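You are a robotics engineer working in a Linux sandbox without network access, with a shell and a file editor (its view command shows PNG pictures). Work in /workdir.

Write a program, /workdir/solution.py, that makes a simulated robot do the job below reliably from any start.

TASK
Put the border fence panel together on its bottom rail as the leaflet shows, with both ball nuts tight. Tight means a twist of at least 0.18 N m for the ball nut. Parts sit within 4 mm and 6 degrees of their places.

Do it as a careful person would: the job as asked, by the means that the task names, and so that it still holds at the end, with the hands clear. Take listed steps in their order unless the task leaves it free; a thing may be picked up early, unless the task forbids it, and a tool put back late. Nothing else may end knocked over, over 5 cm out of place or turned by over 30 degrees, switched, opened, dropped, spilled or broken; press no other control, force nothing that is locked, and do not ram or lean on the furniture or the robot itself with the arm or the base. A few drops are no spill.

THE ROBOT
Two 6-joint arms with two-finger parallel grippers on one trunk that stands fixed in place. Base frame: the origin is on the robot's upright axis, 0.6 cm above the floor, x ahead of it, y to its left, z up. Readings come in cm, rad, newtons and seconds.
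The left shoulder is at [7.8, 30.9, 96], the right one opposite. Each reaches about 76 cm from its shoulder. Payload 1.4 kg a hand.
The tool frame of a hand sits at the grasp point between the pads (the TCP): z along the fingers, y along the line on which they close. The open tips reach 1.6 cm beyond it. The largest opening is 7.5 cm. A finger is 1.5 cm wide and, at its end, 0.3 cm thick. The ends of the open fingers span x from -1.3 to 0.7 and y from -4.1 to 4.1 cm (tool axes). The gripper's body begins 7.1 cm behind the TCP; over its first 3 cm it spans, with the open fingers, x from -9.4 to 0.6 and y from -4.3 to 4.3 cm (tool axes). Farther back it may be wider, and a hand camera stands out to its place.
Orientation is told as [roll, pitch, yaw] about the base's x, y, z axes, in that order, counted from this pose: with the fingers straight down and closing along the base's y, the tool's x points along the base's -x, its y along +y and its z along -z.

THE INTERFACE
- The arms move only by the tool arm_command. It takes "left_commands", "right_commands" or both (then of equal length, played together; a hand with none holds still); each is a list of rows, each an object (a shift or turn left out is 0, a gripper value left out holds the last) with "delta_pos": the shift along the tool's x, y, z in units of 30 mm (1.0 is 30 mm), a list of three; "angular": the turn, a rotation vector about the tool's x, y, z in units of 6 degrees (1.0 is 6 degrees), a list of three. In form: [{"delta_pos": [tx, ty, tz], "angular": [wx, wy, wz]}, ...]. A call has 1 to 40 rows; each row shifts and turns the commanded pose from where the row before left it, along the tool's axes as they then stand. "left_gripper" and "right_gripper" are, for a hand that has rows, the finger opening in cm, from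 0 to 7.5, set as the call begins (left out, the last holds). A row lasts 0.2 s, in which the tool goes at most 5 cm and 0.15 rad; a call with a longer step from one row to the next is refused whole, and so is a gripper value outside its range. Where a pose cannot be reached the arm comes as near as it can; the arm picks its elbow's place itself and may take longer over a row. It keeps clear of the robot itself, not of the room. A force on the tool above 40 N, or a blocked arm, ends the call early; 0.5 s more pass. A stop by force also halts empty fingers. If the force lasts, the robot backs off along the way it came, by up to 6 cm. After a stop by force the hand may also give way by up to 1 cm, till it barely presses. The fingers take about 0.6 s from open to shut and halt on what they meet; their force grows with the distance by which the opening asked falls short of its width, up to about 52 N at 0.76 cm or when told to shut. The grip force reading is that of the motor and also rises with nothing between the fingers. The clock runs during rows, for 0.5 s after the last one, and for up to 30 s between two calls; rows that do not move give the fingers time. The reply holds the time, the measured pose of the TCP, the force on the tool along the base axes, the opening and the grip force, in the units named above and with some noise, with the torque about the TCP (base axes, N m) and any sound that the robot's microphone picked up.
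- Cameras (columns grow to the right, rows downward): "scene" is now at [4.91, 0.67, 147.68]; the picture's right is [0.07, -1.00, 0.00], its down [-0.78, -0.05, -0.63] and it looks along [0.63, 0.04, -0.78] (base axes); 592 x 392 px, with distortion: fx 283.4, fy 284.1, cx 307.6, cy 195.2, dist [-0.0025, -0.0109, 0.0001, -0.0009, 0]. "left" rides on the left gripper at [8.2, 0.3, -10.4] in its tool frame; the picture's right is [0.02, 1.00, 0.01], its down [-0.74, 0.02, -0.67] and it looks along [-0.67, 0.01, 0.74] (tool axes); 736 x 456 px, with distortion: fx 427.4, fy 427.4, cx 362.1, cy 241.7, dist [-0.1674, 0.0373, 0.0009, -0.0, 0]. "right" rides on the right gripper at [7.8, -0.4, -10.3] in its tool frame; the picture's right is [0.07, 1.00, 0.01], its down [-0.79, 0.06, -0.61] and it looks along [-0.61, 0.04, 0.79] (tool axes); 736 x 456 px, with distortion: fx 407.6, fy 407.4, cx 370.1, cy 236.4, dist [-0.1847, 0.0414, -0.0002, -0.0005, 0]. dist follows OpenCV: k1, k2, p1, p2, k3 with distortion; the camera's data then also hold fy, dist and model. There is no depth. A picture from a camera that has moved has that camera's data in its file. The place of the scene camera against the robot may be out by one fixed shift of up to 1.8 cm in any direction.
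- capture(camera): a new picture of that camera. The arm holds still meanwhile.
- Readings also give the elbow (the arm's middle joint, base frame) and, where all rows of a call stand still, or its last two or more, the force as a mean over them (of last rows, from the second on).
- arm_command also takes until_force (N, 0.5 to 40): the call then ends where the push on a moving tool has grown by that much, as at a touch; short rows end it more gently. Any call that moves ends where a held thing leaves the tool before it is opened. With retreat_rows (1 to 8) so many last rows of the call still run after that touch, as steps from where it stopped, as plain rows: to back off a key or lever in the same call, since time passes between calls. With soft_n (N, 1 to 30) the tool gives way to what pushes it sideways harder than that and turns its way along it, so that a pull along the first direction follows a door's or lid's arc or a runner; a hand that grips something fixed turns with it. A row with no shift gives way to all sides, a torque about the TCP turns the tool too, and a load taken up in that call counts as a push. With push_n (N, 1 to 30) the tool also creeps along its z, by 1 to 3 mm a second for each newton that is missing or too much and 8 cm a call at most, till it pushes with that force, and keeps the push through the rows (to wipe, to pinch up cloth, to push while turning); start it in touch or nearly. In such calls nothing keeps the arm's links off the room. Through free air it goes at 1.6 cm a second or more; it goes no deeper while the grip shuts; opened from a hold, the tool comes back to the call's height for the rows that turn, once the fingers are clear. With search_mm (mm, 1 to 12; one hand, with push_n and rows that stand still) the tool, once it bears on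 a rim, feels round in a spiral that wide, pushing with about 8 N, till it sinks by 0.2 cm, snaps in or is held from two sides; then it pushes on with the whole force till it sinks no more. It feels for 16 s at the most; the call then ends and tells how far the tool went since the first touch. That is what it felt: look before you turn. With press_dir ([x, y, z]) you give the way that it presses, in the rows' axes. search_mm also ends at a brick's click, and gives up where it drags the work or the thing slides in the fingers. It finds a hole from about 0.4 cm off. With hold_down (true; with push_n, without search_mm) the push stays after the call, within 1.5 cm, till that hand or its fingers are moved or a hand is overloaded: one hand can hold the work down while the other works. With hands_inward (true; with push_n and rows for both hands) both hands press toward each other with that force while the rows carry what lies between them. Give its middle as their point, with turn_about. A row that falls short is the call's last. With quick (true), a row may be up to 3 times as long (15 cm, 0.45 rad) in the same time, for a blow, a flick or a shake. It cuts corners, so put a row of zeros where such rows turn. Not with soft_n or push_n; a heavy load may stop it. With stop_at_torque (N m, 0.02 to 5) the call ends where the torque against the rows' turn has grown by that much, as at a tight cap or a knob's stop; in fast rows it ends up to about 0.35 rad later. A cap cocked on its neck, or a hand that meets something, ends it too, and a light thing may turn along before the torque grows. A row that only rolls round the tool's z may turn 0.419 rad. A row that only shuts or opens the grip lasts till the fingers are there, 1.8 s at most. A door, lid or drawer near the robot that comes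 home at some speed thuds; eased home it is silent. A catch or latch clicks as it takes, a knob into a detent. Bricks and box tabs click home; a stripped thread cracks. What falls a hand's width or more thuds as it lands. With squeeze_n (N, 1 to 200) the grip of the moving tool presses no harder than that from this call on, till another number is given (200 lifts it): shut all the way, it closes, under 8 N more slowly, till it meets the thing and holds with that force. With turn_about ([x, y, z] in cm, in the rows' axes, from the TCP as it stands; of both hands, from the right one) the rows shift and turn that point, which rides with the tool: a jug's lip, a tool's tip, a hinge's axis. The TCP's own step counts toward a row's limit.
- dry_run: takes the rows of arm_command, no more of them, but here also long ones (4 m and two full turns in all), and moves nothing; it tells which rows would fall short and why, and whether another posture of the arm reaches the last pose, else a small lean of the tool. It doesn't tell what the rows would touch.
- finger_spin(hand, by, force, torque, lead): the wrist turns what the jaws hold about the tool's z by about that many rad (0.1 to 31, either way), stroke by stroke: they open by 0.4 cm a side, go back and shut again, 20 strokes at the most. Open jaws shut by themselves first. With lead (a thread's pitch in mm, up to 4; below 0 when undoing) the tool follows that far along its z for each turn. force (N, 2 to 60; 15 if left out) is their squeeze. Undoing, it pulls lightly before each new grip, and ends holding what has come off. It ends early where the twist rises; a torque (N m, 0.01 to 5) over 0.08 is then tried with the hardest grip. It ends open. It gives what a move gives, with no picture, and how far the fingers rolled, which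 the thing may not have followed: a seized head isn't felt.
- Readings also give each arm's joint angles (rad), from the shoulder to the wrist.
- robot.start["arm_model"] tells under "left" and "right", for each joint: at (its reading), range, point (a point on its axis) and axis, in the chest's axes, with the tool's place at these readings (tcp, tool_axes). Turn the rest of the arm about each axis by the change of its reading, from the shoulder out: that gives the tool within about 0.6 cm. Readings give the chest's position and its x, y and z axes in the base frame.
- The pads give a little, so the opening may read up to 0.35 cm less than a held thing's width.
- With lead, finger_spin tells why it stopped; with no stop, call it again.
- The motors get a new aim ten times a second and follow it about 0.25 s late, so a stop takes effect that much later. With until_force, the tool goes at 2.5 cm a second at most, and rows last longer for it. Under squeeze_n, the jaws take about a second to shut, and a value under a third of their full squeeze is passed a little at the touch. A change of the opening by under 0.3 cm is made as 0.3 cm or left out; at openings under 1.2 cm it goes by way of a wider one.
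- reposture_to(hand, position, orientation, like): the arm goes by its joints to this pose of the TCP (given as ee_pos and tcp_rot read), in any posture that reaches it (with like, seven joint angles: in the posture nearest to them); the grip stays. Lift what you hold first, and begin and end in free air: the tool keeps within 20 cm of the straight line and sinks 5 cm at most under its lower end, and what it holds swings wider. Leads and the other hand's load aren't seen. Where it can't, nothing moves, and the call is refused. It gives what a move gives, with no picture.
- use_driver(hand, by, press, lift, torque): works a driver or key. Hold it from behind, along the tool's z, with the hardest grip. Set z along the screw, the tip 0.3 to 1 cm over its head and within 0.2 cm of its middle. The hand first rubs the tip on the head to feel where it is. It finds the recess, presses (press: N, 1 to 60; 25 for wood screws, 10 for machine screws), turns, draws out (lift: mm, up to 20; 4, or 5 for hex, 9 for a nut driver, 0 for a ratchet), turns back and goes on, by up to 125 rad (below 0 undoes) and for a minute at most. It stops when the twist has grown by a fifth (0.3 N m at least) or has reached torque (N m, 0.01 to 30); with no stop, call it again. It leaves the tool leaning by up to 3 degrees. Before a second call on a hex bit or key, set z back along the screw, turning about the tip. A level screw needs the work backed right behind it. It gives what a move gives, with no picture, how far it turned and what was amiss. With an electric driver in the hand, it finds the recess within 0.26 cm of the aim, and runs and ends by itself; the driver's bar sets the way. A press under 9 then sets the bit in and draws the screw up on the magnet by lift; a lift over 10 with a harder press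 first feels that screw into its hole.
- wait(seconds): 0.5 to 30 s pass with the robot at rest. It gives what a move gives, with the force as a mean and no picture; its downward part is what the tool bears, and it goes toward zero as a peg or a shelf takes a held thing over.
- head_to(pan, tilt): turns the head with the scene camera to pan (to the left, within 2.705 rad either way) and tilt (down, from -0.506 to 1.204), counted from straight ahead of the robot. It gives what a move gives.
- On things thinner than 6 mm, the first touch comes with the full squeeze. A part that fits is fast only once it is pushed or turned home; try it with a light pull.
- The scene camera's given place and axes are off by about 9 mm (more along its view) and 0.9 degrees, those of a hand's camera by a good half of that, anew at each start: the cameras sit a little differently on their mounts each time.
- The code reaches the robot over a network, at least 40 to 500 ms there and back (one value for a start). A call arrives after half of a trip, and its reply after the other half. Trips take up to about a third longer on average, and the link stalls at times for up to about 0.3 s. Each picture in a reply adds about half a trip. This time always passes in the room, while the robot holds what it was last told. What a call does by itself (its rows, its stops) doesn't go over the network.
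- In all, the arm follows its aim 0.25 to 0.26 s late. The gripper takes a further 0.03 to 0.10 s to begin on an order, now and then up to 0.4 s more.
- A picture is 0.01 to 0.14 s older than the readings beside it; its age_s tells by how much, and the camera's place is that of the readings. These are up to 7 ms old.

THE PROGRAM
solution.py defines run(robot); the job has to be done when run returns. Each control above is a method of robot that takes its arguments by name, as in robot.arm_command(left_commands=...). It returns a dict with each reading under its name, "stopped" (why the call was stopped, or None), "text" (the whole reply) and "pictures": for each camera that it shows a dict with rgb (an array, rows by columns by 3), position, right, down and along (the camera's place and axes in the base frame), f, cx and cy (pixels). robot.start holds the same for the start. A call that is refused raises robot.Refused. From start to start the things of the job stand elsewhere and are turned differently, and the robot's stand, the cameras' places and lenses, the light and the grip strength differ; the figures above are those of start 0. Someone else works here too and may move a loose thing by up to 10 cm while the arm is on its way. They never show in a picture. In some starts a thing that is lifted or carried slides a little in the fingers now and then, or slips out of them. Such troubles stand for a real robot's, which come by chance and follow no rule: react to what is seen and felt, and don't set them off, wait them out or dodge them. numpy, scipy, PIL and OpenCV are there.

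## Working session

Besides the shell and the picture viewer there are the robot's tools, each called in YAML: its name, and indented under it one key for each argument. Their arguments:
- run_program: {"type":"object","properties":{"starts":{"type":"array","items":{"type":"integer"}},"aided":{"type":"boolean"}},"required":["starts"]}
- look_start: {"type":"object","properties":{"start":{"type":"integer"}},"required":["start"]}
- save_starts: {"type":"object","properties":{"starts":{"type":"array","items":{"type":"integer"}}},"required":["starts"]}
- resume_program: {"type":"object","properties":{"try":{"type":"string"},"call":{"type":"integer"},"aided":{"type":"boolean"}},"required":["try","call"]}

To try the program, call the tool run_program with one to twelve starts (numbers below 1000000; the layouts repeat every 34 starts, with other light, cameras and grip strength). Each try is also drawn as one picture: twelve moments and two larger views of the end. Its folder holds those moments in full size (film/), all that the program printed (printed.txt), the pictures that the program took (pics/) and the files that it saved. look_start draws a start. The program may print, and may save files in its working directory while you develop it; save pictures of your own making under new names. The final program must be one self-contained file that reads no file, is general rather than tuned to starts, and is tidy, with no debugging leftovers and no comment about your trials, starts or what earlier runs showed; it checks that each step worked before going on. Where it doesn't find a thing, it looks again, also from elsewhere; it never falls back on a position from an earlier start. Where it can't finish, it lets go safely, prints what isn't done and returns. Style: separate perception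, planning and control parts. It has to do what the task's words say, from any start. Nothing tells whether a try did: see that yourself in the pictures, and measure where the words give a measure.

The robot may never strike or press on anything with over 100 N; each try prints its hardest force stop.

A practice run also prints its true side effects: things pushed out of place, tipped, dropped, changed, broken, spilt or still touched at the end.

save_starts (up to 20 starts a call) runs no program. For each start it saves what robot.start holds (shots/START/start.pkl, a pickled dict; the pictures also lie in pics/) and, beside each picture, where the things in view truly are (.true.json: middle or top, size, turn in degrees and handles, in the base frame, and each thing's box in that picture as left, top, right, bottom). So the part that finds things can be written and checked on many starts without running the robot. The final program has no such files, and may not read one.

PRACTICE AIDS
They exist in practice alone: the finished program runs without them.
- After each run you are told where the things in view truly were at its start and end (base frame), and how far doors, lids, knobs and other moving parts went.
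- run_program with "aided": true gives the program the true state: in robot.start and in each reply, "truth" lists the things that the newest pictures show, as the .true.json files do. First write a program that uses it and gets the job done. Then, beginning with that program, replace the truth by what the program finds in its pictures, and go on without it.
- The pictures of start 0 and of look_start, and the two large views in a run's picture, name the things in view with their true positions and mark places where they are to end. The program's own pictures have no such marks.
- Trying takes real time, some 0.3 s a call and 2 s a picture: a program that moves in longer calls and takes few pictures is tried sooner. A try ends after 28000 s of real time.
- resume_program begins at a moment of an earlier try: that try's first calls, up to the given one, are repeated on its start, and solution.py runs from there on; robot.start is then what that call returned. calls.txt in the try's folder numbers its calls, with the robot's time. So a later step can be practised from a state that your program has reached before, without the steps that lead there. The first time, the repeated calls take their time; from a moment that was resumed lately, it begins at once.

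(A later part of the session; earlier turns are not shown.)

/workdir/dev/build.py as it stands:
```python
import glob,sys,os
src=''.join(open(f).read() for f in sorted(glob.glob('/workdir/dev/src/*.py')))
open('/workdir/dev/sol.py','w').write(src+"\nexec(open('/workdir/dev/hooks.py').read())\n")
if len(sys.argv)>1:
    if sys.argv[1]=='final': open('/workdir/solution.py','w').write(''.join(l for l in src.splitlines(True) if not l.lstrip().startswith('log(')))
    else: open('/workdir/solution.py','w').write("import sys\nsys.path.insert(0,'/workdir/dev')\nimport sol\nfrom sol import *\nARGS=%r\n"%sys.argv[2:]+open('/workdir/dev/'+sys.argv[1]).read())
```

```bash
cd /workdir/dev; ./J 046_start46 304 313; echo; ./J 046_start46 322 345;echo; ./J 046_start55 362 370; echo;  ./J 046_start55 449 456; grep -c "not come up" ../runs/04[246]*/log.txt | grep -v ":0"; grep -E "MOVE|SETB|PUT" ../runs/046_start55/log.txt | head -32 | cut -c1-150
```

```text
304 l 2.81 -0.090 0.445 0.433 -0.539 0.299 -0.099 | 3 11 -7 -6 3 10 | F -3 1 -0
305 l 2.81 -0.090 0.445 0.433 -0.531 0.298 -0.096 | 3 12 -7 9 3 1 | F -2 1 1
306 l 1.34 -0.089 0.445 0.432 -0.532 0.281 -0.086 | 1 11 -7 10 20 -9 | F -2 0 0
307 l 1.34 -0.088 0.445 0.432 -0.532 0.280 -0.086 | 1 11 -7 10 22 -9 | F -3 1 -0
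308 l 1.33 -0.086 0.445 0.433 -0.534 0.267 -0.080 | -2 1 0 2 12 -6 | F -1 1 1
309 l 1.29 -0.082 0.421 0.420 -0.464 0.244 -0.075 | 2 -48 -38 -44 30 2 | F 1 1 -8
310 l 1.29 -0.085 0.427 0.433 -0.494 0.243 -0.070 | -4 19 -3 -103 32 -15 | F -6 2 4
311 l 1.28 -0.084 0.425 0.433 -0.489 0.239 -0.068 | -1 2 0 -5 4 -2 | F -0 1 1
312 l 2.87 -0.084 0.425 0.433 -0.489 0.239 -0.068 | -2 2 0 -5 4 -2 | F -0 0 -0
313 l 2.87 -0.110 0.255 0.591 -0.478 0.261 -0.073 | -3 -11 10 13 7 -11 | F 6 -0 -2

322 l 2.87 -0.107 0.428 0.457 -0.532 0.337 -0.115 | 1 9 -3 -15 -6 5 | F -5 0 1
323 l 1.38 -0.105 0.428 0.458 -0.536 0.324 -0.101 | -1 9 -3 -10 7 -8 | F -4 1 1
324 l 1.38 -0.105 0.428 0.458 -0.536 0.324 -0.101 | -1 9 -3 -11 8 -9 | F -4 1 1
325 l 1.33 -0.098 0.405 0.435 -0.454 0.293 -0.096 | -2 -50 -28 -53 28 2 | F 6 1 -10
326 l 1.33 -0.101 0.414 0.459 -0.508 0.295 -0.093 | -6 14 -3 -91 38 -13 | F -4 2 4
327 l 1.33 -0.099 0.412 0.459 -0.504 0.291 -0.091 | -2 1 0 -4 4 -2 | F -0 1 2
328 l 2.82 -0.099 0.412 0.459 -0.504 0.291 -0.091 | -2 2 0 -4 4 -2 | F 0 0 1
329 l 2.82 -0.126 0.243 0.614 -0.487 0.318 -0.106 | -7 -10 9 11 8 -4 | F 0 1 -0
331 l 2.82 -0.141 0.240 0.638 -0.521 0.352 -0.124 | -1 -10 10 -12 0 -6 | F 4 0 1
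333 l 2.82 -0.023 0.230 0.682 -0.586 0.014 0.010 | 7 -14 13 -13 -11 5 | F 4 -1 0
334 l 2.82 -0.010 0.230 0.685 -0.590 -0.000 0.012 | 1 -10 5 -5 1 3 | F 1 -1 -0
335 l 2.82 -0.017 0.403 0.521 -0.590 0.016 0.003 | -5 12 -12 7 0 -2 | F -4 0 2
336 l 2.82 -0.018 0.404 0.520 -0.599 0.007 0.010 | -2 10 -6 -13 -13 5 | F -1 1 -1
337 l 1.21 -0.017 0.405 0.521 -0.606 -0.002 0.012 | -3 9 -7 -6 -2 3 | F -2 0 1
338 l 1.21 -0.017 0.405 0.521 -0.606 -0.002 0.012 | -3 9 -7 -6 -2 3 | F -2 0 1
339 l 1.21 -0.012 0.364 0.486 -0.529 -0.005 0.017 | 2 -33 -16 -49 -2 0 | F -2 -1 -6
340 l 1.21 -0.017 0.255 0.384 -0.328 -0.000 0.012 | -2 -30 -27 -32 4 -6 | F -1 0 -6
341 l 1.21 -0.016 0.255 0.384 -0.328 -0.002 0.012 | -3 -30 -27 -33 7 -6 | F -0 0 -5
343 r 7.5 -0.908 -0.450 0.152 1.096 0.011 -0.007 | 4 -6 6 13 -17 15 | F 3 -1 4
344 l 1.21 -1.096 0.829 -0.647 0.344 0.879 -0.449 | -4 -3 -22 -23 20 -10 | F -3 6 -4
345 l 1.21 -1.096 0.829 -0.647 0.344 0.879 -0.449 | -4 -2 -23 -22 20 -8 | F -2 7 -4

362 l 2.8 -0.539 0.635 -0.175 0.457 0.373 -0.527 | 3 13 -6 8 -1 -6 | F -4 3 -0
363 l 1.26 -0.539 0.636 -0.175 0.454 0.373 -0.517 | 2 12 -6 12 -2 -17 | F -1 1 -0
364 l 1.26 -0.539 0.635 -0.174 0.453 0.373 -0.511 | 3 13 -7 13 -1 -22 | F -2 2 0
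365 l 1.25 -0.541 0.635 -0.174 0.452 0.370 -0.501 | 2 0 0 0 3 -10 | F -7 6 -3
366 l 1.25 -0.539 0.635 -0.204 0.507 0.337 -0.485 | -7 -46 -42 -6 34 -23 | F -3 4 -11
367 l 1.23 -0.543 0.633 -0.190 0.487 0.342 -0.475 | -4 -30 15 -69 42 -33 | F 4 -0 1
368 l 1.22 -0.540 0.634 -0.188 0.485 0.337 -0.464 | -3 -1 -2 2 6 -11 | F 1 0 -0
369 l 2.82 -0.541 0.634 -0.189 0.487 0.337 -0.464 | -2 -1 -1 0 5 -11 | F 1 -0 -0
370 l 2.82 -0.570 0.517 -0.152 0.577 0.354 -0.494 | -8 -12 9 9 7 -8 | F 4 -2 0

449 l 2.8 -0.222 0.335 0.318 -0.052 -0.086 0.047 | -5 10 -6 -14 -1 -9 | F -4 1 -1
450 l 1.15 -0.223 0.335 0.318 -0.058 -0.084 0.042 | -5 10 -6 -7 -3 -4 | F -1 0 0
451 l 1.15 -0.223 0.335 0.318 -0.058 -0.084 0.042 | -5 10 -6 -7 -3 -4 | F -2 0 0
452 l 1.15 -0.216 0.330 0.286 0.014 -0.080 0.042 | 2 -48 -37 -28 -12 -7 | F -3 -1 -10
453 l 1.15 -0.222 0.335 0.299 -0.015 -0.077 0.035 | -2 -1 18 -91 -14 0 | F -2 1 3
454 l 1.15 -0.221 0.332 0.304 -0.017 -0.075 0.033 | -1 3 -4 1 -2 2 | F -1 1 0
455 l 2.75 -0.220 0.332 0.304 -0.017 -0.075 0.033 | -2 2 -4 1 -2 2 | F -1 0 -0
456 l 2.75 -0.209 0.169 0.391 0.063 -0.084 0.040 | 3 -10 10 8 -3 5 | F 4 -2 -2
../runs/046_start46/log.txt:2
../runs/046_start55/log.txt:2
[109 396] MOVE picket shoe left [43.2   5.79 76.06] cost 0.0 hold [-0.   -0.46  1.88] tilt 21 open 4.4 -8.4
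[119 423] MOVE picket shoe left [43.15  5.72 79.45] cost 0.0 hold [ 0.   -0.42  1.76] tilt 22 open 3.9 -8.4
[133 444] PUT picket shoe (-8.4, np.float64(0.36)) true [-8.39  0.2   4.5 ] yaw 0 tilt 0 | believed [-8.47  0.08  4.55] yaw 0.0 lean 0.1
[134 444] MOVE picket shoe right [26.65  2.86 75.15] cost 0.0 hold [0.   0.04 1.87] tilt 2 open 4.4 -2.8
[147 478] MOVE picket shoe right [26.63  2.91 78.56] cost 0.0 hold [-0.   -0.04  1.69] tilt 2 open 3.9 -2.8
[164 504] PUT picket shoe (-2.8, np.float64(0.24)) true [-2.76  0.07  4.5 ] yaw 0 tilt 0 | believed [-2.82 -0.01  4.52] yaw 0.6 lean 0.5
[165 504] MOVE picket shoe left [41.54 22.38 76.08] cost 0.3 hold [ 1.   -0.    1.55] tilt 52 open 4.4 2.8
[176 538] MOVE picket shoe left [41.38 22.36 79.4 ] cost 0.1 hold [ 0.83 -0.01  1.54] tilt 52 open 3.9 2.8
[194 593] PUT picket shoe (2.8, np.float64(0.13)) true [2.94 0.06 4.5 ] yaw -1 tilt 0 | believed [ 2.82 -0.    4.48] yaw -1.0 lean 0.3
[270 866] MOVE end post left [47.02 20.55 84.25] cost 1.0 hold [ 0.   -0.19 13.36] tilt 28 open 3.6 [38.   44.   74.28]
[280 889] MOVE end post left [47.08 20.49 91.53] cost 1.0 hold [ 0.   -0.11 13.36] tilt 28 open 3.1 [47.   49.   74.28]
[290 902] PUT end post None true [-62.77  -8.84   9.  ] yaw 38 tilt 0 | believed [-62.81  -8.82   9.12] yaw 38.1 lean 0.3
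[291 902] MOVE picket shoe left [52.35 20.98 76.06] cost 3.8 hold [ 0.76 -0.48  1.87] tilt 51 open 4.6 8.4
[299 918] SETBACK the picket shoe is not in the fingers
[329 1015] MOVE picket shoe left [53.45 21.37 76.03] cost 5.1 hold [ 1.04 -0.44  1.62] tilt 49 open 4.6 8.4
[340 1035] MOVE picket shoe left [53.38 21.74 79.39] cost 0.5 hold [1.14 0.   1.56] tilt 50 open 3.9 8.4
[354 1058] PUT picket shoe (8.4, np.float64(0.45)) true [ 8.35 -0.01  4.5 ] yaw 0 tilt 0 | believed [ 8.27 -0.04  4.46] yaw -0.2 lean 0.2
[355 1058] MOVE plain picket left [54.59  6.57 84.99] cost 0.0 hold [ 0.   -0.26 14.31] tilt 40 open 2.8 -8.4
[370 1080] SETBACK the plain picket does not come up
[371 1080] MOVE plain picket left [57.12 23.81 84.98] cost 0.0 hold [ 0.   -0.29 14.28] tilt 46 open 2.8 -8.4
[385 1099] MOVE plain picket left [57.05 24.02 92.44] cost 0.0 hold [-0.   -0.29 14.32] tilt 46 open 2.3 -8.4
[407 1131] PUT plain picket (-8.4, np.float64(0.43)) true [-8.35  0.01 11.  ] yaw 0 tilt 0 | believed [-8.47  0.11 11.02] yaw -0.1 lean 0.4
[408 1131] MOVE plain picket right [54.6   6.14 85.21] cost 0.2 hold [ 0.34 -0.   14.22] tilt 58 open 2.8 8.4
[420 1154] MOVE plain picket right [54.37  5.9  92.57] cost 0.0 hold [ 0.12 -0.01 14.32] tilt 58 open 2.3 8.4
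[442 1188] PUT plain picket (8.4, np.float64(0.1)) true [ 8.45  0.01 11.  ] yaw 1 tilt 0 | believed [ 8.41 -0.02 10.93] yaw 0.0 lean 0.2
[443 1188] MOVE twisted picket left [56.61 17.76 85.96] cost 0.1 hold [ 0.   -0.32 17.06] tilt 52 open 2.8 -2.8
[456 1208] SETBACK the twisted picket does not come up
[457 1208] MOVE twisted picket left [55.73 12.   85.89] cost 0.1 hold [-0.   -0.32 17.06] tilt 52 open 2.8 -2.8
[471 1225] MOVE twisted picket left [54.85 11.88 93.14] cost 0.1 hold [-0.01 -0.13 16.89] tilt 54 open 2.3 -2.8
[494 1258] PUT twisted picket (-2.8, np.float64(0.16)) true [-2.76  0.07 12.  ] yaw 0 tilt 0 | believed [-2.82 -0.02 11.92] yaw -0.4 lean 0.2
[495 1258] MOVE twisted picket left [55.72 17.74 85.95] cost 0.3 hold [ 0.   -0.36 16.98] tilt 65 open 2.8 2.8
[505 1276] MOVE twisted picket left [55.6  17.87 93.22] cost 0.2 hold [-0.02 -0.26 17.  ] tilt 65 open 2.4 2.8
```

```bash
cd /workdir; ls dev; wc -l dev/src/*
```

```text
J
L
R
S
__pycache__
a1.py
a2.py
a3.py
a4.py
a5.py
a6.py
a7.py
base.py
build.py
crop.py
d1.py
d2.py
draw.py
e1.py
e10.py
e11.py
e12.py
e13.py
e14.py
e15.py
e2.py
e3.py
e4.py
e5.py
e6.py
e7.py
e8.py
e9.py
ed.py
f1.py
f2.py
f3.py
g1.py
g2.py
g3.py
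g4.py
g5.py
g6.py
h1.py
h10.py
h11.py
h2.py
h3.py
h4.py
h5.py
h6.py
h7.py
h8.py
h9.py
hooks.py
k1.py
k2.py
k3.py
lay.py
m1.py
m2.py
m3.py
m4.py
m5.py
m6.py
m7.py
m8.py
rawlib.py
sh2.py
sh3.py
sheet.py
sol.py
sol_v1.py
src
src_v1
src_v2
src_v3
src_v4
src_v5
src_v6
t.py
t1.py
t11.py
t12.py
t13.py
t2.py
t3.py
t4.py
t5.py
t6.py
t7.py
t8.py
t9.py
vis0.py
   456 dev/src/10_model.py
   270 dev/src/20_outline.py
   546 dev/src/30_belief.py
   397 dev/src/40_finder.py
   154 dev/src/50_plan.py
   401 dev/src/52_moves.py
    92 dev/src/53_order.py
   153 dev/src/55_views.py
   209 dev/src/60_driver.py
   101 dev/src/65_eyes.py
   382 dev/src/70_skills.py
   213 dev/src/80_job.py
  3374 total
```

```bash
cd /workdir/dev; python3 build.py e7.py none 12; cat e7.py; cat src/80_job.py
```

```text
import traceback
def run(robot):
    robot=Spy(robot);stop=ARGS[0];most=int(ARGS[1])
    if len(ARGS)>2:
        j=restore('/workdir/runs/'+[a for a in ARGS[2].split(',') if 'start%d/'%start_no() in a][0]);H.world=j.world
        for k,v in dict(part=None,bound_for=(),idle_steps=0).items(): j.__dict__.setdefault(k,v)
        j.setbacks=0
        if len(ARGS)>3: exec(ARGS[3],dict(globals(),j=j,w=j.world))
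    else:
        j=Job(robot);H.world=j.world
        if not any(j.attempt(j.prepare) for _ in range(3)): return
        H.world=j.world;checkpoint(j,'prepared')
        if start_no()%34<22: log('AUDIT',audit(j.world,saved_truth(start_no()%34)))
    w=j.world
    try:
      while not (open_seats(w) and stop in open_seats(w)[0].kind.name) and j.setbacks<most and j.idle_steps<3 and j.attempt(j.step) is not False:
        checkpoint(j,'')
      checkpoint(j,'end')
      j.stand_clear()
      if stop=='none': j.report()
    except Exception: log(traceback.format_exc())
    flush_overlay()


# =============================================================================
# Control: the job
# =============================================================================

MOST_SETBACKS_IN_ALL = 40


class Job:
    def __init__(self, robot):
        self.robot, self.world = robot, World()
        self.part, self.bound_for, self.tries_in_grip = None, (), 0
        self.setbacks, self.idle_steps, self.may_skip = 0, 0, False

    def start_afresh(self):
        """Forgets all but what the arms were last told."""
        start, former, self.world = self.robot.start, self.world.arms, World()
        for name in SIDES:
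            arm = self.world.arms[name] = Arm(self.world, name, start, start["pictures"][name])
            arm.command = former.get(name, arm).command
        self.driver = Driver(self.robot, self.world)
        self.eyes = Eyes(self.robot, self.world, self.driver)
        self.hands = Hands(self.world, self.driver, self.eyes)
        self.driver.call("wait", seconds=0.5)

    def get_bearings(self):
        """Draws the arms in and aside, and finds the fixtures, turning the head if it must."""
        for arm in self.world.arms.values():
            drawn_in = np.r_[arm.joints[0], PARKED[1:]]
            self.driver.follow(arm, np.r_[np.linspace(arm.joints, drawn_in, 8), np.linspace(drawn_in, parked(arm), 14)])
        self.driver.call("wait", seconds=0.5)
        pan, tilt = self.robot.start["head pan, tilt"]
        for aside in (0.3, -0.3, 0):
            scene = self.eyes.overview()
            if not self.world.missing(*FIXTURES):
                return scene
            self.driver.call("head_to", pan=pan + aside, tilt=tilt)
            self.world.head = None
        raise Setback("the bottom rail, the boards and the leaflet are not all to be seen")

    def calibrate(self, arm):
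        """Learns the errors of an arm and its camera from views of the rail and of its own fingers."""
        world = self.world
        self.hands.park(world.other(arm))
        self.eyes.glance(arm, arm)
        for distances in ((28, 38), (20, 30), (18, 28)):
            last = unit(arm.camera.pose[:3, 3] - world.rail.centre)
            views = views_of_part(world, arm, world.rail, distances, lambda way: (way @ last < 0.88) & (way[:, 2] > 0.55))
            if self.hands.go_to_any(arm, views):
                self.eyes.glance(arm, world.rail, arm)

    def search(self, scene, most_views):
        """Looks round with the hands, and in between with the head, till the kit is complete."""
        world = self.world
        search, vain_views = Search(world, scene, world.clue), 0
        for _ in range(most_views):
            if not world.missing(*LOOSE_KINDS):
                break
            vain_views += not world.unsure
            if vain_views % 5 == 2 or len(world.of_kind(*BARS)) < 6 and vain_views < 2:
                self.overlook()
                vain_views += 1
            arm, views = search.next_views()
            if self.hands.go_to_any(arm, views):
                self.eyes.look(arm)
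                search.note_view(arm)
            else:
                self.hands.park(world.other(arm))
        world.clue = None

    def overlook(self):
        for arm in self.world.arms.values():
            self.hands.park(arm)
        return self.eyes.overview()

    def has_rail_moved(self):
        before = self.world.rail.centre
        self.overlook()
        return norm(self.world.rail.centre - before) > 0.5

    def prepare(self):
        self.start_afresh()
        scene = self.get_bearings()
        for arm in self.world.arms.values():
            self.calibrate(arm)
        if self.has_rail_moved():
            raise Setback("the bottom rail was moved while the arms took their bearings from it")
        self.attempt(functools.partial(self.search, scene, 25))
        return True

    def recover(self):
        """After a setback: lets an empty hand open, and takes the hands up from the work.
        If a hand has missed the bottom rail, either that or the hand is not where it was thought to be."""
        part = self.world.load
        if part and self.hands.has_load(part.parent):
            self.driver.glide(part.parent, shift(z=2) @ part.parent.pose)
        elif part:
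            self.world.lose(part)
            self.driver.grip(part.parent, part.kind.width + 1.5)
            self.driver.glide(part.parent, standoff(part.kind, part.parent.pose))
        arm, self.eyes.puzzled_arm = self.eyes.puzzled_arm, None
        if arm and not self.has_rail_moved():
            arm.foot.loosen(FOOT_SPREAD)
            self.calibrate(arm)

    def take_stock(self):
        """Looks for what has been moved or lost, and notes what has been found in its seat."""
        world = self.world
        self.eyes.overview()
        if world.clue is not None:
            self.search(self.overlook(), 12)
        for part, seat in itertools.product(world.parts, open_seats(world)):
            if part.is_loose and part.kind is seat.kind and part.certainty == SURE and seat.misfit(part) < 0.8:
                part.seat = seat
                part.ride_on(world.rail)

    def look_again(self):
        """With no move in sight: searches for what is missing, and has a new look at what is wanted next."""
        world = self.world
        self.search(self.overlook(), 15)
        for part in world.of_kind(*(seat.kind for seat in ready_steps(world)[0])):
            if part.is_loose and part in world.parts:
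                self.hands.inspect(part, world.nearest_arm(part.centre), anew=True)

    def carry_out(self, move):
        log('MOVE' + ' SHOVE' * move.is_shove, move.part.kind.name, move.arm.name, move.part.centre, 'cost %.1f' % move.cost, 'hold', move.hold[:3, 3], 'tilt %.0f' % (np.arccos(-move.hold[2, 2]) / DEG), 'open %.1f' % move.opening, move.target.seat.x if move.target.seat else move.target.pose[:3, 3])
        self.part, self.bound_for = move.part, move.seats
        self.tries_in_grip = (self.tries_in_grip + 1) * move.part.is_held
        move.part.setbacks += 0.25 * (not move.target.seat)
        if move.part.is_held:
            self.hands.put(move)
        elif move.is_shove:
            self.hands.shove(move)
        else:
            self.hands.pick(move)

    def move_for_load(self):
        """A small part that will not go on is put down, to be taken in a new grip."""
        world, part = self.world, self.world.load
        needs_new_grip = part.kind in SMALL_KINDS and self.tries_in_grip >= 2
        seats = [seat for seat in self.bound_for if is_ready(world, seat) and part.setbacks < MOST_SETBACKS]
        return needs_new_grip and MovePlanner(world, part).plan([]) or seat_or_put_aside(world, seats, part)

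    def step(self):
        """Does what is due next. Tells whether anything is left that can be done."""
        world, self.part = self.world, None
        if world.load:
            move = self.move_for_load()
        else:
            self.take_stock()
            self.part = next(iter(slack_nuts(world)), None)
            if self.part and self.part.setbacks < MOST_SETBACKS:
                self.hands.tighten(self.part)
                return True
            if not open_seats(world):
                return not self.passes_inspection()
            self.may_skip |= self.idle_steps > 1
            move = next_move(world, self.may_skip)
        self.idle_steps = 0 if move else self.idle_steps + 1
        if move:
            self.carry_out(move)
        elif not world.load:
            self.look_again()
        return self.idle_steps < 4

    def passes_inspection(self):
        """Looks at the finished panel with both hands. Tells whether every part is still in its seat."""
        for arm in self.world.arms.values():
            self.hands.park(self.world.other(arm))
            if self.hands.go_to_any(arm, views_of_part(self.world, arm, self.world.of_kind(TOP_RAIL)[0], (26, 40))):
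                self.eyes.look(arm)
        return not open_seats(self.world)

    def attempt(self, action):
        """Gives what the action gives, or None after a setback, from which it recovers."""
        try:
            return action()
        except (Setback, ValueError) as setback:
            print(f"Setback: {setback}.")
            log('SETBACK', setback if isinstance(setback, Setback) else __import__('traceback').format_exc())
            self.setbacks += 1
            if self.part:
                self.part.setbacks += 1
            with contextlib.suppress(Setback, ValueError):
                self.recover()
        return None

    def work(self):
        if any(self.attempt(self.prepare) for _ in range(3)):
            while self.setbacks < MOST_SETBACKS_IN_ALL and self.attempt(self.step) is not False:
                pass

    def stand_clear(self):
        """Puts down what is still held, and takes the arms away."""
        if self.world.load:
            self.attempt(functools.partial(self.hands.give_up_load, self.world.load.parent))
        for arm in 2 * list(self.world.arms.values()):
            self.attempt(functools.partial(self.hands.park, arm))

    def report(self):
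        undone = [f"the {seat.kind.name} at {seat.x:+.0f} cm is not in place" for seat in open_seats(self.world)]
        undone += [f"the ball nut at {nut.seat.x:+.0f} cm is not tight" for nut in slack_nuts(self.world)]
        print(f"Not done: {'; '.join(undone)}." if undone else "The panel is together and both ball nuts are tight.")


def run(robot):
    job = Job(robot)
    try:
        job.work()
    finally:
        job.stand_clear()
        job.report()
```

```bash
cd /workdir/dev; cat src/70_skills.py
```

```text
# =============================================================================
# Control: skills
# =============================================================================

PARKED = np.array([0.9, -0.45, 0.15, 1.1, 0, 0])
ROUGH = (0.25, 0.25, 0.3, 0.03, 0.03, 0.03)
GRASPING = (0.13, 0.13, 0.13, 0.02, 0.02, 0.03)
MATING = (0.1, 0.1, 0.35, 0.02, 0.02, 0.035)
PLACING = (0.07, 0.07, 0.12, 0.03, 0.03, 0.025)
SLIP = (0.12, 0.01, 0.12, 0.004, 0.03, 0.004)
SETTLING = (0.1, 0.1, 0.2, 0.02, 0.02, 0.03)
NUDGE = (0.15, 0.15, 0.003, 0.0003, 0.0003, 0.01)
FULL_SQUEEZE, NUT_SQUEEZE = 200, 40
FIRM_TWIST = 0.25


def parked(arm):
    return PARKED * (SIDES[arm.name], 1, 1, 1, 1, 1)


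def first_in_reach(arm, tools):
    """The index of the first of these poses that leaves the joints some room, or else of that which leaves most."""
    return arm.joint_room(arm.solve(tools)).clip(max=0.05).argmax()


class Hands:
    """What the two arms can do with a part."""

    def __init__(self, world, driver, eyes):
        self.world, self.driver, self.eyes = world, driver, eyes

    def park(self, arm):
        if np.abs(parked(arm) - arm.joints).max() > 0.05:
            self.driver.travel(arm, parked(arm))

    def go(self, arm, joints, opening=None):
        """Travels to the joint angles, sending the other arm away if that is in the way."""
        other = self.world.other(arm)
        if np.isfinite(joints).all():
            (centres, radii), (others, sizes) = arm.spheres(joints, arm.opening), other.spheres(other.joints, other.opening)
            if (cdist(centres, others) - radii[:, None] - sizes).min() < 9:
                self.park(other)
        try:
            self.driver.travel(arm, joints, opening)
        except Setback:
            self.park(other)
            self.driver.travel(arm, joints, opening)

    def go_to_any(self, arm, views):
        """Takes the hand, wide open unless it holds something, to the first of the view points that it can get to."""
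        for joints in views[:3]:
            with contextlib.suppress(Setback):
                self.driver.travel(arm, joints, None if arm.load else FULL_OPENING)
                return True
        return False

    def inspect(self, part, arm, anew=False):
        """Looks at a part, from new view points if asked or if need be. Tells whether it is where it is thought to be."""
        for looker in (None, arm, self.world.other(arm))[anew:]:
            if not looker or self.go_to_any(looker, views_of_part(self.world, looker, part, (18, 34))):
                if self.eyes.look(looker or arm, part)[part]:
                    return True
            if part not in self.world.parts:
                return False
        self.world.lose(part)
        return False

    def has_load(self, arm):
        width = arm.load.kind.width * self.world.size
        return 0.6 * width < arm.opening < 1.45 * width

    def check_grip(self, arm):
        if not self.has_load(arm):
            raise Setback(f"the {arm.load.kind.name} is not in the fingers")
        if arm.opening < arm.load.clamped_at - 0.12:
            self.world.clamp(arm, arm.load)

    def is_known(self, part, arm):
        """Whether earlier views and the things round a part tell well enough where it is from the hand."""
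        return part in self.world.parts and np.trace(self.world.doubt(part, arm, part.centre)) < 0.25 ** 2

    def reach_for(self, arm, part, hold, opening):
        """Brings the open fingers round a part."""
        driver = self.driver
        for _ in range(3):
            expected = part.centre
            self.go(arm, arm.solve(standoff(part.kind, part.pose @ hold)), opening)
            seen = self.eyes.look(arm, part)[part]
            if not (seen or seen is None and self.is_known(part, arm)):
                if part in self.world.parts:
                    self.inspect(part, arm)
                raise Setback(f"the {part.kind.name} is not to be seen where it was")
            if norm(part.centre - expected) < 0.8:
                break
        grasp = part.pose @ hold
        driver.settle(arm, standoff(part.kind, grasp), arm.pose[:3, 3], ROUGH, 3)
        driver.glide(arm, grasp)
        if driver.settle(arm, grasp, apply(arm.pose, (0, 0, 1)), GRASPING, 4) > 5:
            driver.glide(arm, standoff(part.kind, grasp))
            part.upset(0.5)
            raise Setback(f"the fingers do not get round the {part.kind.name}")

    def pick(self, move):
        arm, part, driver = move.arm, move.part, self.driver
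        self.reach_for(arm, part, move.hold, move.opening)
        source = Station(part.pose, lift_of(part.kind))
        driver.grip(arm, 0, squeeze_n=FULL_SQUEEZE)
        driver.relax(arm)
        self.world.seize(arm, part)
        self.check_grip(arm)
        if not self.lift(arm, source.rise):
            self.let_go(arm, source, move.opening)
            raise Setback(f"the {part.kind.name} does not come up")
        self.check_grip(arm)
        part.loosen(SLIP, arm.pose)
        if not self.recognise_load(arm):
            driver.glide(arm, source.pose @ move.hold, 0.25, free=False, until_force=14)
            self.let_go(arm, source, move.opening)
            self.inspect(part, arm, anew=True)
            raise Setback(f"the {part.kind.name} does not sit in the fingers as it should")

    def recognise_load(self, arm):
        """Tells whether the hand's own camera, or else the other's, sees the load about where it is thought to be."""
        part, helper = arm.load, self.world.other(arm)
        seen = self.eyes.look(arm, part)[part]
        if seen is False and self.go_to_any(helper, views_of_part(self.world, helper, part, (18, 40))):
            return self.eyes.look(helper, part)[part]
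        return seen is not False

    def lift(self, arm, rise):
        """Raises the load, by stages if it comes out of a hole in which it may jam. Tells whether it came."""
        start, heights = arm.pose, [rise]
        if arm.load.kind in BARS:
            rises = rise + np.array([2.4, 1.2, 0])
            heights = [1.8, rises[first_in_reach(arm, shift(z=rises) @ start)]]
        for height in heights:
            self.driver.glide(arm, shift(z=height) @ start, free=height >= rise)
            if arm.pose[2, 3] - start[2, 3] < 0.85 * height - 1.1:
                self.driver.glide(arm, start, free=False)
                return False
        return True

    def shove(self, move):
        """Slides a part along the bench, with the fingertips behind it."""
        arm, part, driver = move.arm, move.part, self.driver
        run = np.r_[(move.target.pose - part.pose)[:2, 3], 0]
        self.reach_for(arm, part, move.hold, move.opening)
        if norm(part.point() + run - move.target.pose[:3, 3]) > 1:
            raise Setback(f"the {part.kind.name} has been moved")
        end = shift(*run) @ part.pose @ move.hold
        reaches = np.arange(-norm(run), 2 * RAKE_GAP + 0.3, 0.35)
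        tools = shift(*np.outer(unit(run), np.r_[reaches[0], reaches]) - 0.3 * UP[:, None]) @ end
        driver.press(arm, tools, apply(arm.pose, (0, 0, FINGERTIP)), -1.5 * UP)
        part.local = inverse(part.parent.pose) @ shift(*run) @ part.pose
        part.upset(0.8)
        driver.glide(arm, end)
        driver.glide(arm, standoff(part.kind, end))
        if not self.inspect(part, arm):
            raise Setback(f"the {part.kind.name} did not come along")

    def aim(self, mates, axes, height):
        """The tool pose that holds the carried part, with these axes against the rail, so high above where it mates."""
        part = mates[0].part
        place = pose((self.world.rail.pose @ axes)[:3, :3])
        points, targets = np.array([mate.point for mate in mates]), np.array([mate.there for mate in mates])
        if len(mates) > 1:
            run = targets[-1] - targets[0]
            place = turn(Z, wrap(np.arctan2(run[1], run[0]) - heading(place), np.pi)) @ place
        place[:3, 3] = targets.mean(axis=0) + height * UP - apply(place, points.mean(axis=0) * self.world.size)
        return place @ inverse(part.local)

    def watch(self, watcher, things):
        """Looks at the load and at what it goes onto. Tells whether the load may be where it is thought to be."""
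        seen = self.eyes.look(watcher, *things)
        if not set(things) <= set(self.world.parts):
            raise Setback("a fitted part has left its place")
        return seen[self.world.load] is not False

    def confirm(self, arm, mates, limit):
        """Looks at the mates, with the other hand too if need be, till their gaps are well known."""
        things = dict.fromkeys([mate.base for mate in mates] + [arm.load])
        helper, watcher, is_seen = self.world.other(arm), arm, self.watch(arm, things)
        if self.world.has_close_view(helper, mates[0].here + 0.5 * UP, [arm.load]):
            watcher, is_seen = helper, self.watch(helper, things)
        for _ in range(1 + len(mates)):
            worst = max(mates, key=lambda mate: mate.doubt)
            if is_seen and worst.doubt < limit or not self.go_to_any(helper, views_of_mate(self.world, helper, worst)):
                break
            watcher, is_seen = helper, self.watch(helper, things)
        return watcher, things

    def engage(self, arm, mates, axes):
        """Lowers the load till its mates have entered each other.
        A bar that is pressed deep into its hole swings in the fingers, and so seems to stand a little beside it."""
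        driver, part = self.driver, arm.load
        span = max(abs(mate.point[0]) for mate in mates)
        tolerances = np.minimum(MATING, (1, 1, 1, 1, 1, 0.12 / (span + 1)))
        is_watched, (entry, play) = part.kind not in BARS, (0.1, 0.45) if part.kind is NUT else (0.4, 0.9)

        def middle():
            return np.mean([mate.here for mate in mates], axis=0)

        def is_in():
            self.check_grip(arm)
            if is_watched:
                part.loosen(SLIP, arm.pose)
                self.watch(watcher, things)
            gaps = np.array([mate.here - mate.there for mate in mates])
            log('   depth', *gaps, (arm.command - arm.joints - driver.trails[arm].lead(arm.joints, 0)) * 1e3)
            depth = -gaps[:, Z].max()
            return depth > entry and norm(gaps[:, :2]).max() < play + np.clip(depth - 1, 0, 0.6) * (part.kind in BARS)

        for attempt in range(4):
            if attempt or is_watched or mates[0].doubt > 0.13:
                driver.glide(arm, self.aim(mates, axes, 0.9))
                watcher, things = self.confirm(arm, mates, 0.1 / (1 + attempt))
                log('doubt', mates[0].doubt, rel_truth(part))
            if attempt and part.kind in (PLAIN, TWISTED) and norm((middle() - mates[0].there)[:2]) > 1.5:
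                raise Setback(f"the {part.kind.name} has missed its shoe")
            if part.kind is POST:
                diagonal = self.world.rail.pose[:3, :2] @ (np.sign(mates[0].base_point[0]), -(-1) ** attempt) / 2 ** 0.5
                tools = corner_first(self.aim(mates, axes, 0), mates[0].there, diagonal)
                driver.glide(arm, tools[0])
                driver.settle(arm, tools[0], middle(), tolerances, 5)
                driver.press(arm, tools, middle(), np.outer(np.arange(len(tools)) > 6, 1.5 * diagonal)
                             - np.outer(np.arange(len(tools)) > 2, 2 * UP))
            else:
                driver.settle(arm, self.aim(mates, axes, 0.6), middle(), tolerances, 5)
                driver.glide(arm, self.aim(mates, axes, -0.7), 0.3, free=False)
            if is_in():
                return
            tool = self.aim(mates, axes, -0.4)
            driver.press(arm, spiral(tool, middle(), 0.35, 0.3 / (span + 6)), middle(), -2.5 * UP)
            if is_in():
                return
            part.loosen(SLIP, arm.pose)
            self.world.rail.loosen(NUDGE)
        raise Setback(f"the {part.kind.name} does not go in")

    def let_go(self, arm, station, opening):
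        part = arm.load
        self.driver.relax(arm)
        part.seat = station.seat
        part.ride_on(self.world.rail if part.seat else self.world.table)
        self.driver.grip(arm, max(opening, arm.opening + 1.0))
        if part.kind is SHOE or not part.seat:
            part.come_to_rest(station.pose)
        part.loosen(SETTLING)
        if part.seat:
            self.world.rail.loosen(NUDGE)
        self.driver.glide(arm, standoff(part.kind, arm.pose), 1.0)

    def bring(self, arm, tool):
        self.go(arm, arm.solve(tool))
        self.check_grip(arm)
        arm.load.loosen(SLIP, arm.pose)

    def set_down(self, arm, station):
        driver, part = self.driver, arm.load

        def tool(height):
            return shift(z=height) @ station.pose @ inverse(part.local)

        self.bring(arm, tool(station.rise))
        self.eyes.look(arm, part)
        driver.glide(arm, tool(0.6))
        driver.settle(arm, tool(0.5), part.centre, (0.4, 0.4, 0.25, 0.02, 0.02, 0.08), 4)
        driver.press(arm, tool(np.linspace(0.4, -0.1, 5)), part.centre, -0.5 * UP)

    def give_up_load(self, arm):
        """Puts the load aside or, if there is no room for that, lowers it onto whatever is below."""
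        move = MovePlanner(self.world, arm.load).plan([])
        if move:
            self.set_down(arm, move.target)
        else:
            way = arm.solve(shift(z=-np.arange(0, arm.load.centre[Z] - self.world.bench, 0.5)) @ arm.pose)
            self.driver.follow(arm, way[np.logical_and.accumulate(arm.joint_room(way) > -0.02)], free=False, until_force=8)
        self.let_go(arm, Station(arm.load.pose, 0), 0)

    def hover_over_hole(self, arm, mates, axes):
        """Holds a shoe just over its hole."""
        for _ in range(3):
            self.driver.glide(arm, self.aim(mates, axes, 0.8))
            self.confirm(arm, mates, 0.08)
            if self.driver.settle(arm, self.aim(mates, axes, 0.15), mates[0].here, PLACING) < 2.5:
                return
            arm.load.upset(0.5)
            arm.upset(0.5)
        raise Setback("the picket shoe does not come over its hole")

    def fit(self, arm, station):
        """Takes the load to its seat."""
        driver, part, seat = self.driver, arm.load, station.seat
        stages = stages_of(self.world, part, seat, station.pose)
        axes = inverse(self.world.rail.pose) @ station.pose
        heights = (4.0, 3.3) * (part.kind in BARS) + (2.5, 2.1, 1.7, 1.3)
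        approaches = np.array([self.aim(stages[0], axes, height) for height in heights])
        self.bring(arm, approaches[first_in_reach(arm, approaches)])
        part.haunts.append(station.pose)
        if seat.kind in BARS:
            self.confirm(arm, stages[0], 0.1)
        if seat.kind is SHOE:
            self.hover_over_hole(arm, stages[0], axes)
            return
        for mates in stages:
            self.engage(arm, mates, axes)
        if seat.kind is NUT:
            self.park(self.world.other(arm))
            driver.press(arm, swung(arm.pose, part.point(), UP, FIRST_TURNS), part.point(), -2 * UP)
        else:
            depth = self.world.on_rail(seat.x, seat.z)[2, 3] - mates[0].there[2]
            driver.glide(arm, self.aim(mates, axes, depth - 0.3), 0.4, free=False)

    def put(self, move):
        arm, part, seat = move.arm, move.part, move.target.seat
        if seat:
            self.fit(arm, move.target)
        else:
            self.set_down(arm, move.target)
        self.check_grip(arm)
        self.let_go(arm, move.target, move.opening)
        if not self.inspect(part, arm):
            raise Setback(f"the {part.kind.name} is not where it was put")
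        log('PUT', part.kind.name, seat and (seat.x, round(seat.misfit(part), 2)), rel_truth(part))
        if seat and seat.misfit(part) > 1 and self.inspect(part, self.world.other(arm), anew=True) and seat.misfit(part) > 1:
            part.seat = None
            raise Setback(f"the {part.kind.name} does not sit right")

    def turn_nut(self, nut, stroke, sense, rows):
        """Makes one stroke, clockwise for a sense of 1, and feels after so many rows whether the nut stands firm.
        Gives the twist (N m) that it met at the end."""
        driver, arm, turned = self.driver, stroke.arm, 0
        way = arm.solve(shift(*nut.point(z=BALL_HEIGHT)) @ stroke.tools[::sense])
        way = way[arm.joint_room(way) > 0]
        if len(way) < 3 or not driver.follow(arm, way[norm(way - arm.joints).argmin()::-1]):
            raise Setback("the hand cannot swing round the ball nut")
        driver.grip(arm, 0, squeeze_n=NUT_SQUEEZE)
        for piece in np.array_split(way, len(way) // rows + 1):
            is_holding = arm.opening > 0.8 * NUT.width * nut.size and driver.follow(arm, piece, free=False)
            if not is_holding or sense * arm.moment[Z] > FIRM_TWIST + 0.1:
                break
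            turned += STROKE_STEP * len(piece)
        strained = arm.moment[Z]
        driver.grip(arm, STROKE_OPENING)
        nut.correct([0, 0, -sense * THREAD_LEAD * turned, 0, 0, 0])
        nut.loosen([0.05, 0.05, 0.05, 0.01, 0.01, 0])
        log('   stroke %.2f' % turned, strained, arm.moment[Z], 'h %.2f' % nut.seat.height_of(nut), rel_truth(nut))
        return sense * (strained - arm.moment[Z])

    def tighten(self, nut):
        """Runs a nut down its stud till it stands firm twice, with a twist well over the one asked for."""
        stroke, twists, firm = plan_stroke(self.world, nut), [], 0
        if not stroke:
            raise Setback("no hand can turn the ball nut")
        arm, heights = stroke.arm, [nut.seat.height_of(nut)]
        per_round = int(20 / (STROKE_STEP * len(stroke.tools))) + 1
        self.park(self.world.other(arm))
        self.reach_for(arm, nut, inverse(nut.pose) @ shift(*nut.point(z=BALL_HEIGHT)) @ stroke.entry, STROKE_OPENING)
        while firm < 2 and (len(heights) <= per_round or heights[-1] < heights[-1 - per_round] - 0.1):
            rows = 3 if firm or heights[-1] < 0.1 else 7 if heights[-1] < 0.35 else MOST_ROWS
            twists.append(self.turn_nut(nut, stroke, 1, rows))
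            firm = sum(twist > FIRM_TWIST for twist in twists[-3:])
            self.eyes.glance(arm, self.world.rail, *self.world.of_kind(TOP_RAIL), nut)
            heights.append(nut.seat.height_of(nut))
        nut.is_tight = firm == 2 and heights[-1] < 0.3
        if firm == 2 and not nut.is_tight:
            for _ in heights:
                self.turn_nut(nut, stroke, -1, MOST_ROWS)
            nut.seat = None
        self.leave_nut(arm, nut, stroke)
        if not nut.is_tight:
            self.inspect(nut, arm)
            raise Setback("the ball nut does not come tight")

    def leave_nut(self, arm, nut, stroke):
        ball = shift(*nut.point(z=BALL_HEIGHT))
        way = arm.solve(ball @ stroke.tools)
        first, last = (np.nanargmin(norm(way - joints)) for joints in (arm.joints, arm.solve(ball @ stroke.entry)))
        self.driver.follow(arm, way[np.linspace(first, last, abs(first - last) + 1).astype(int)])
        self.driver.glide(arm, standoff(NUT, arm.pose), 1.0)
```

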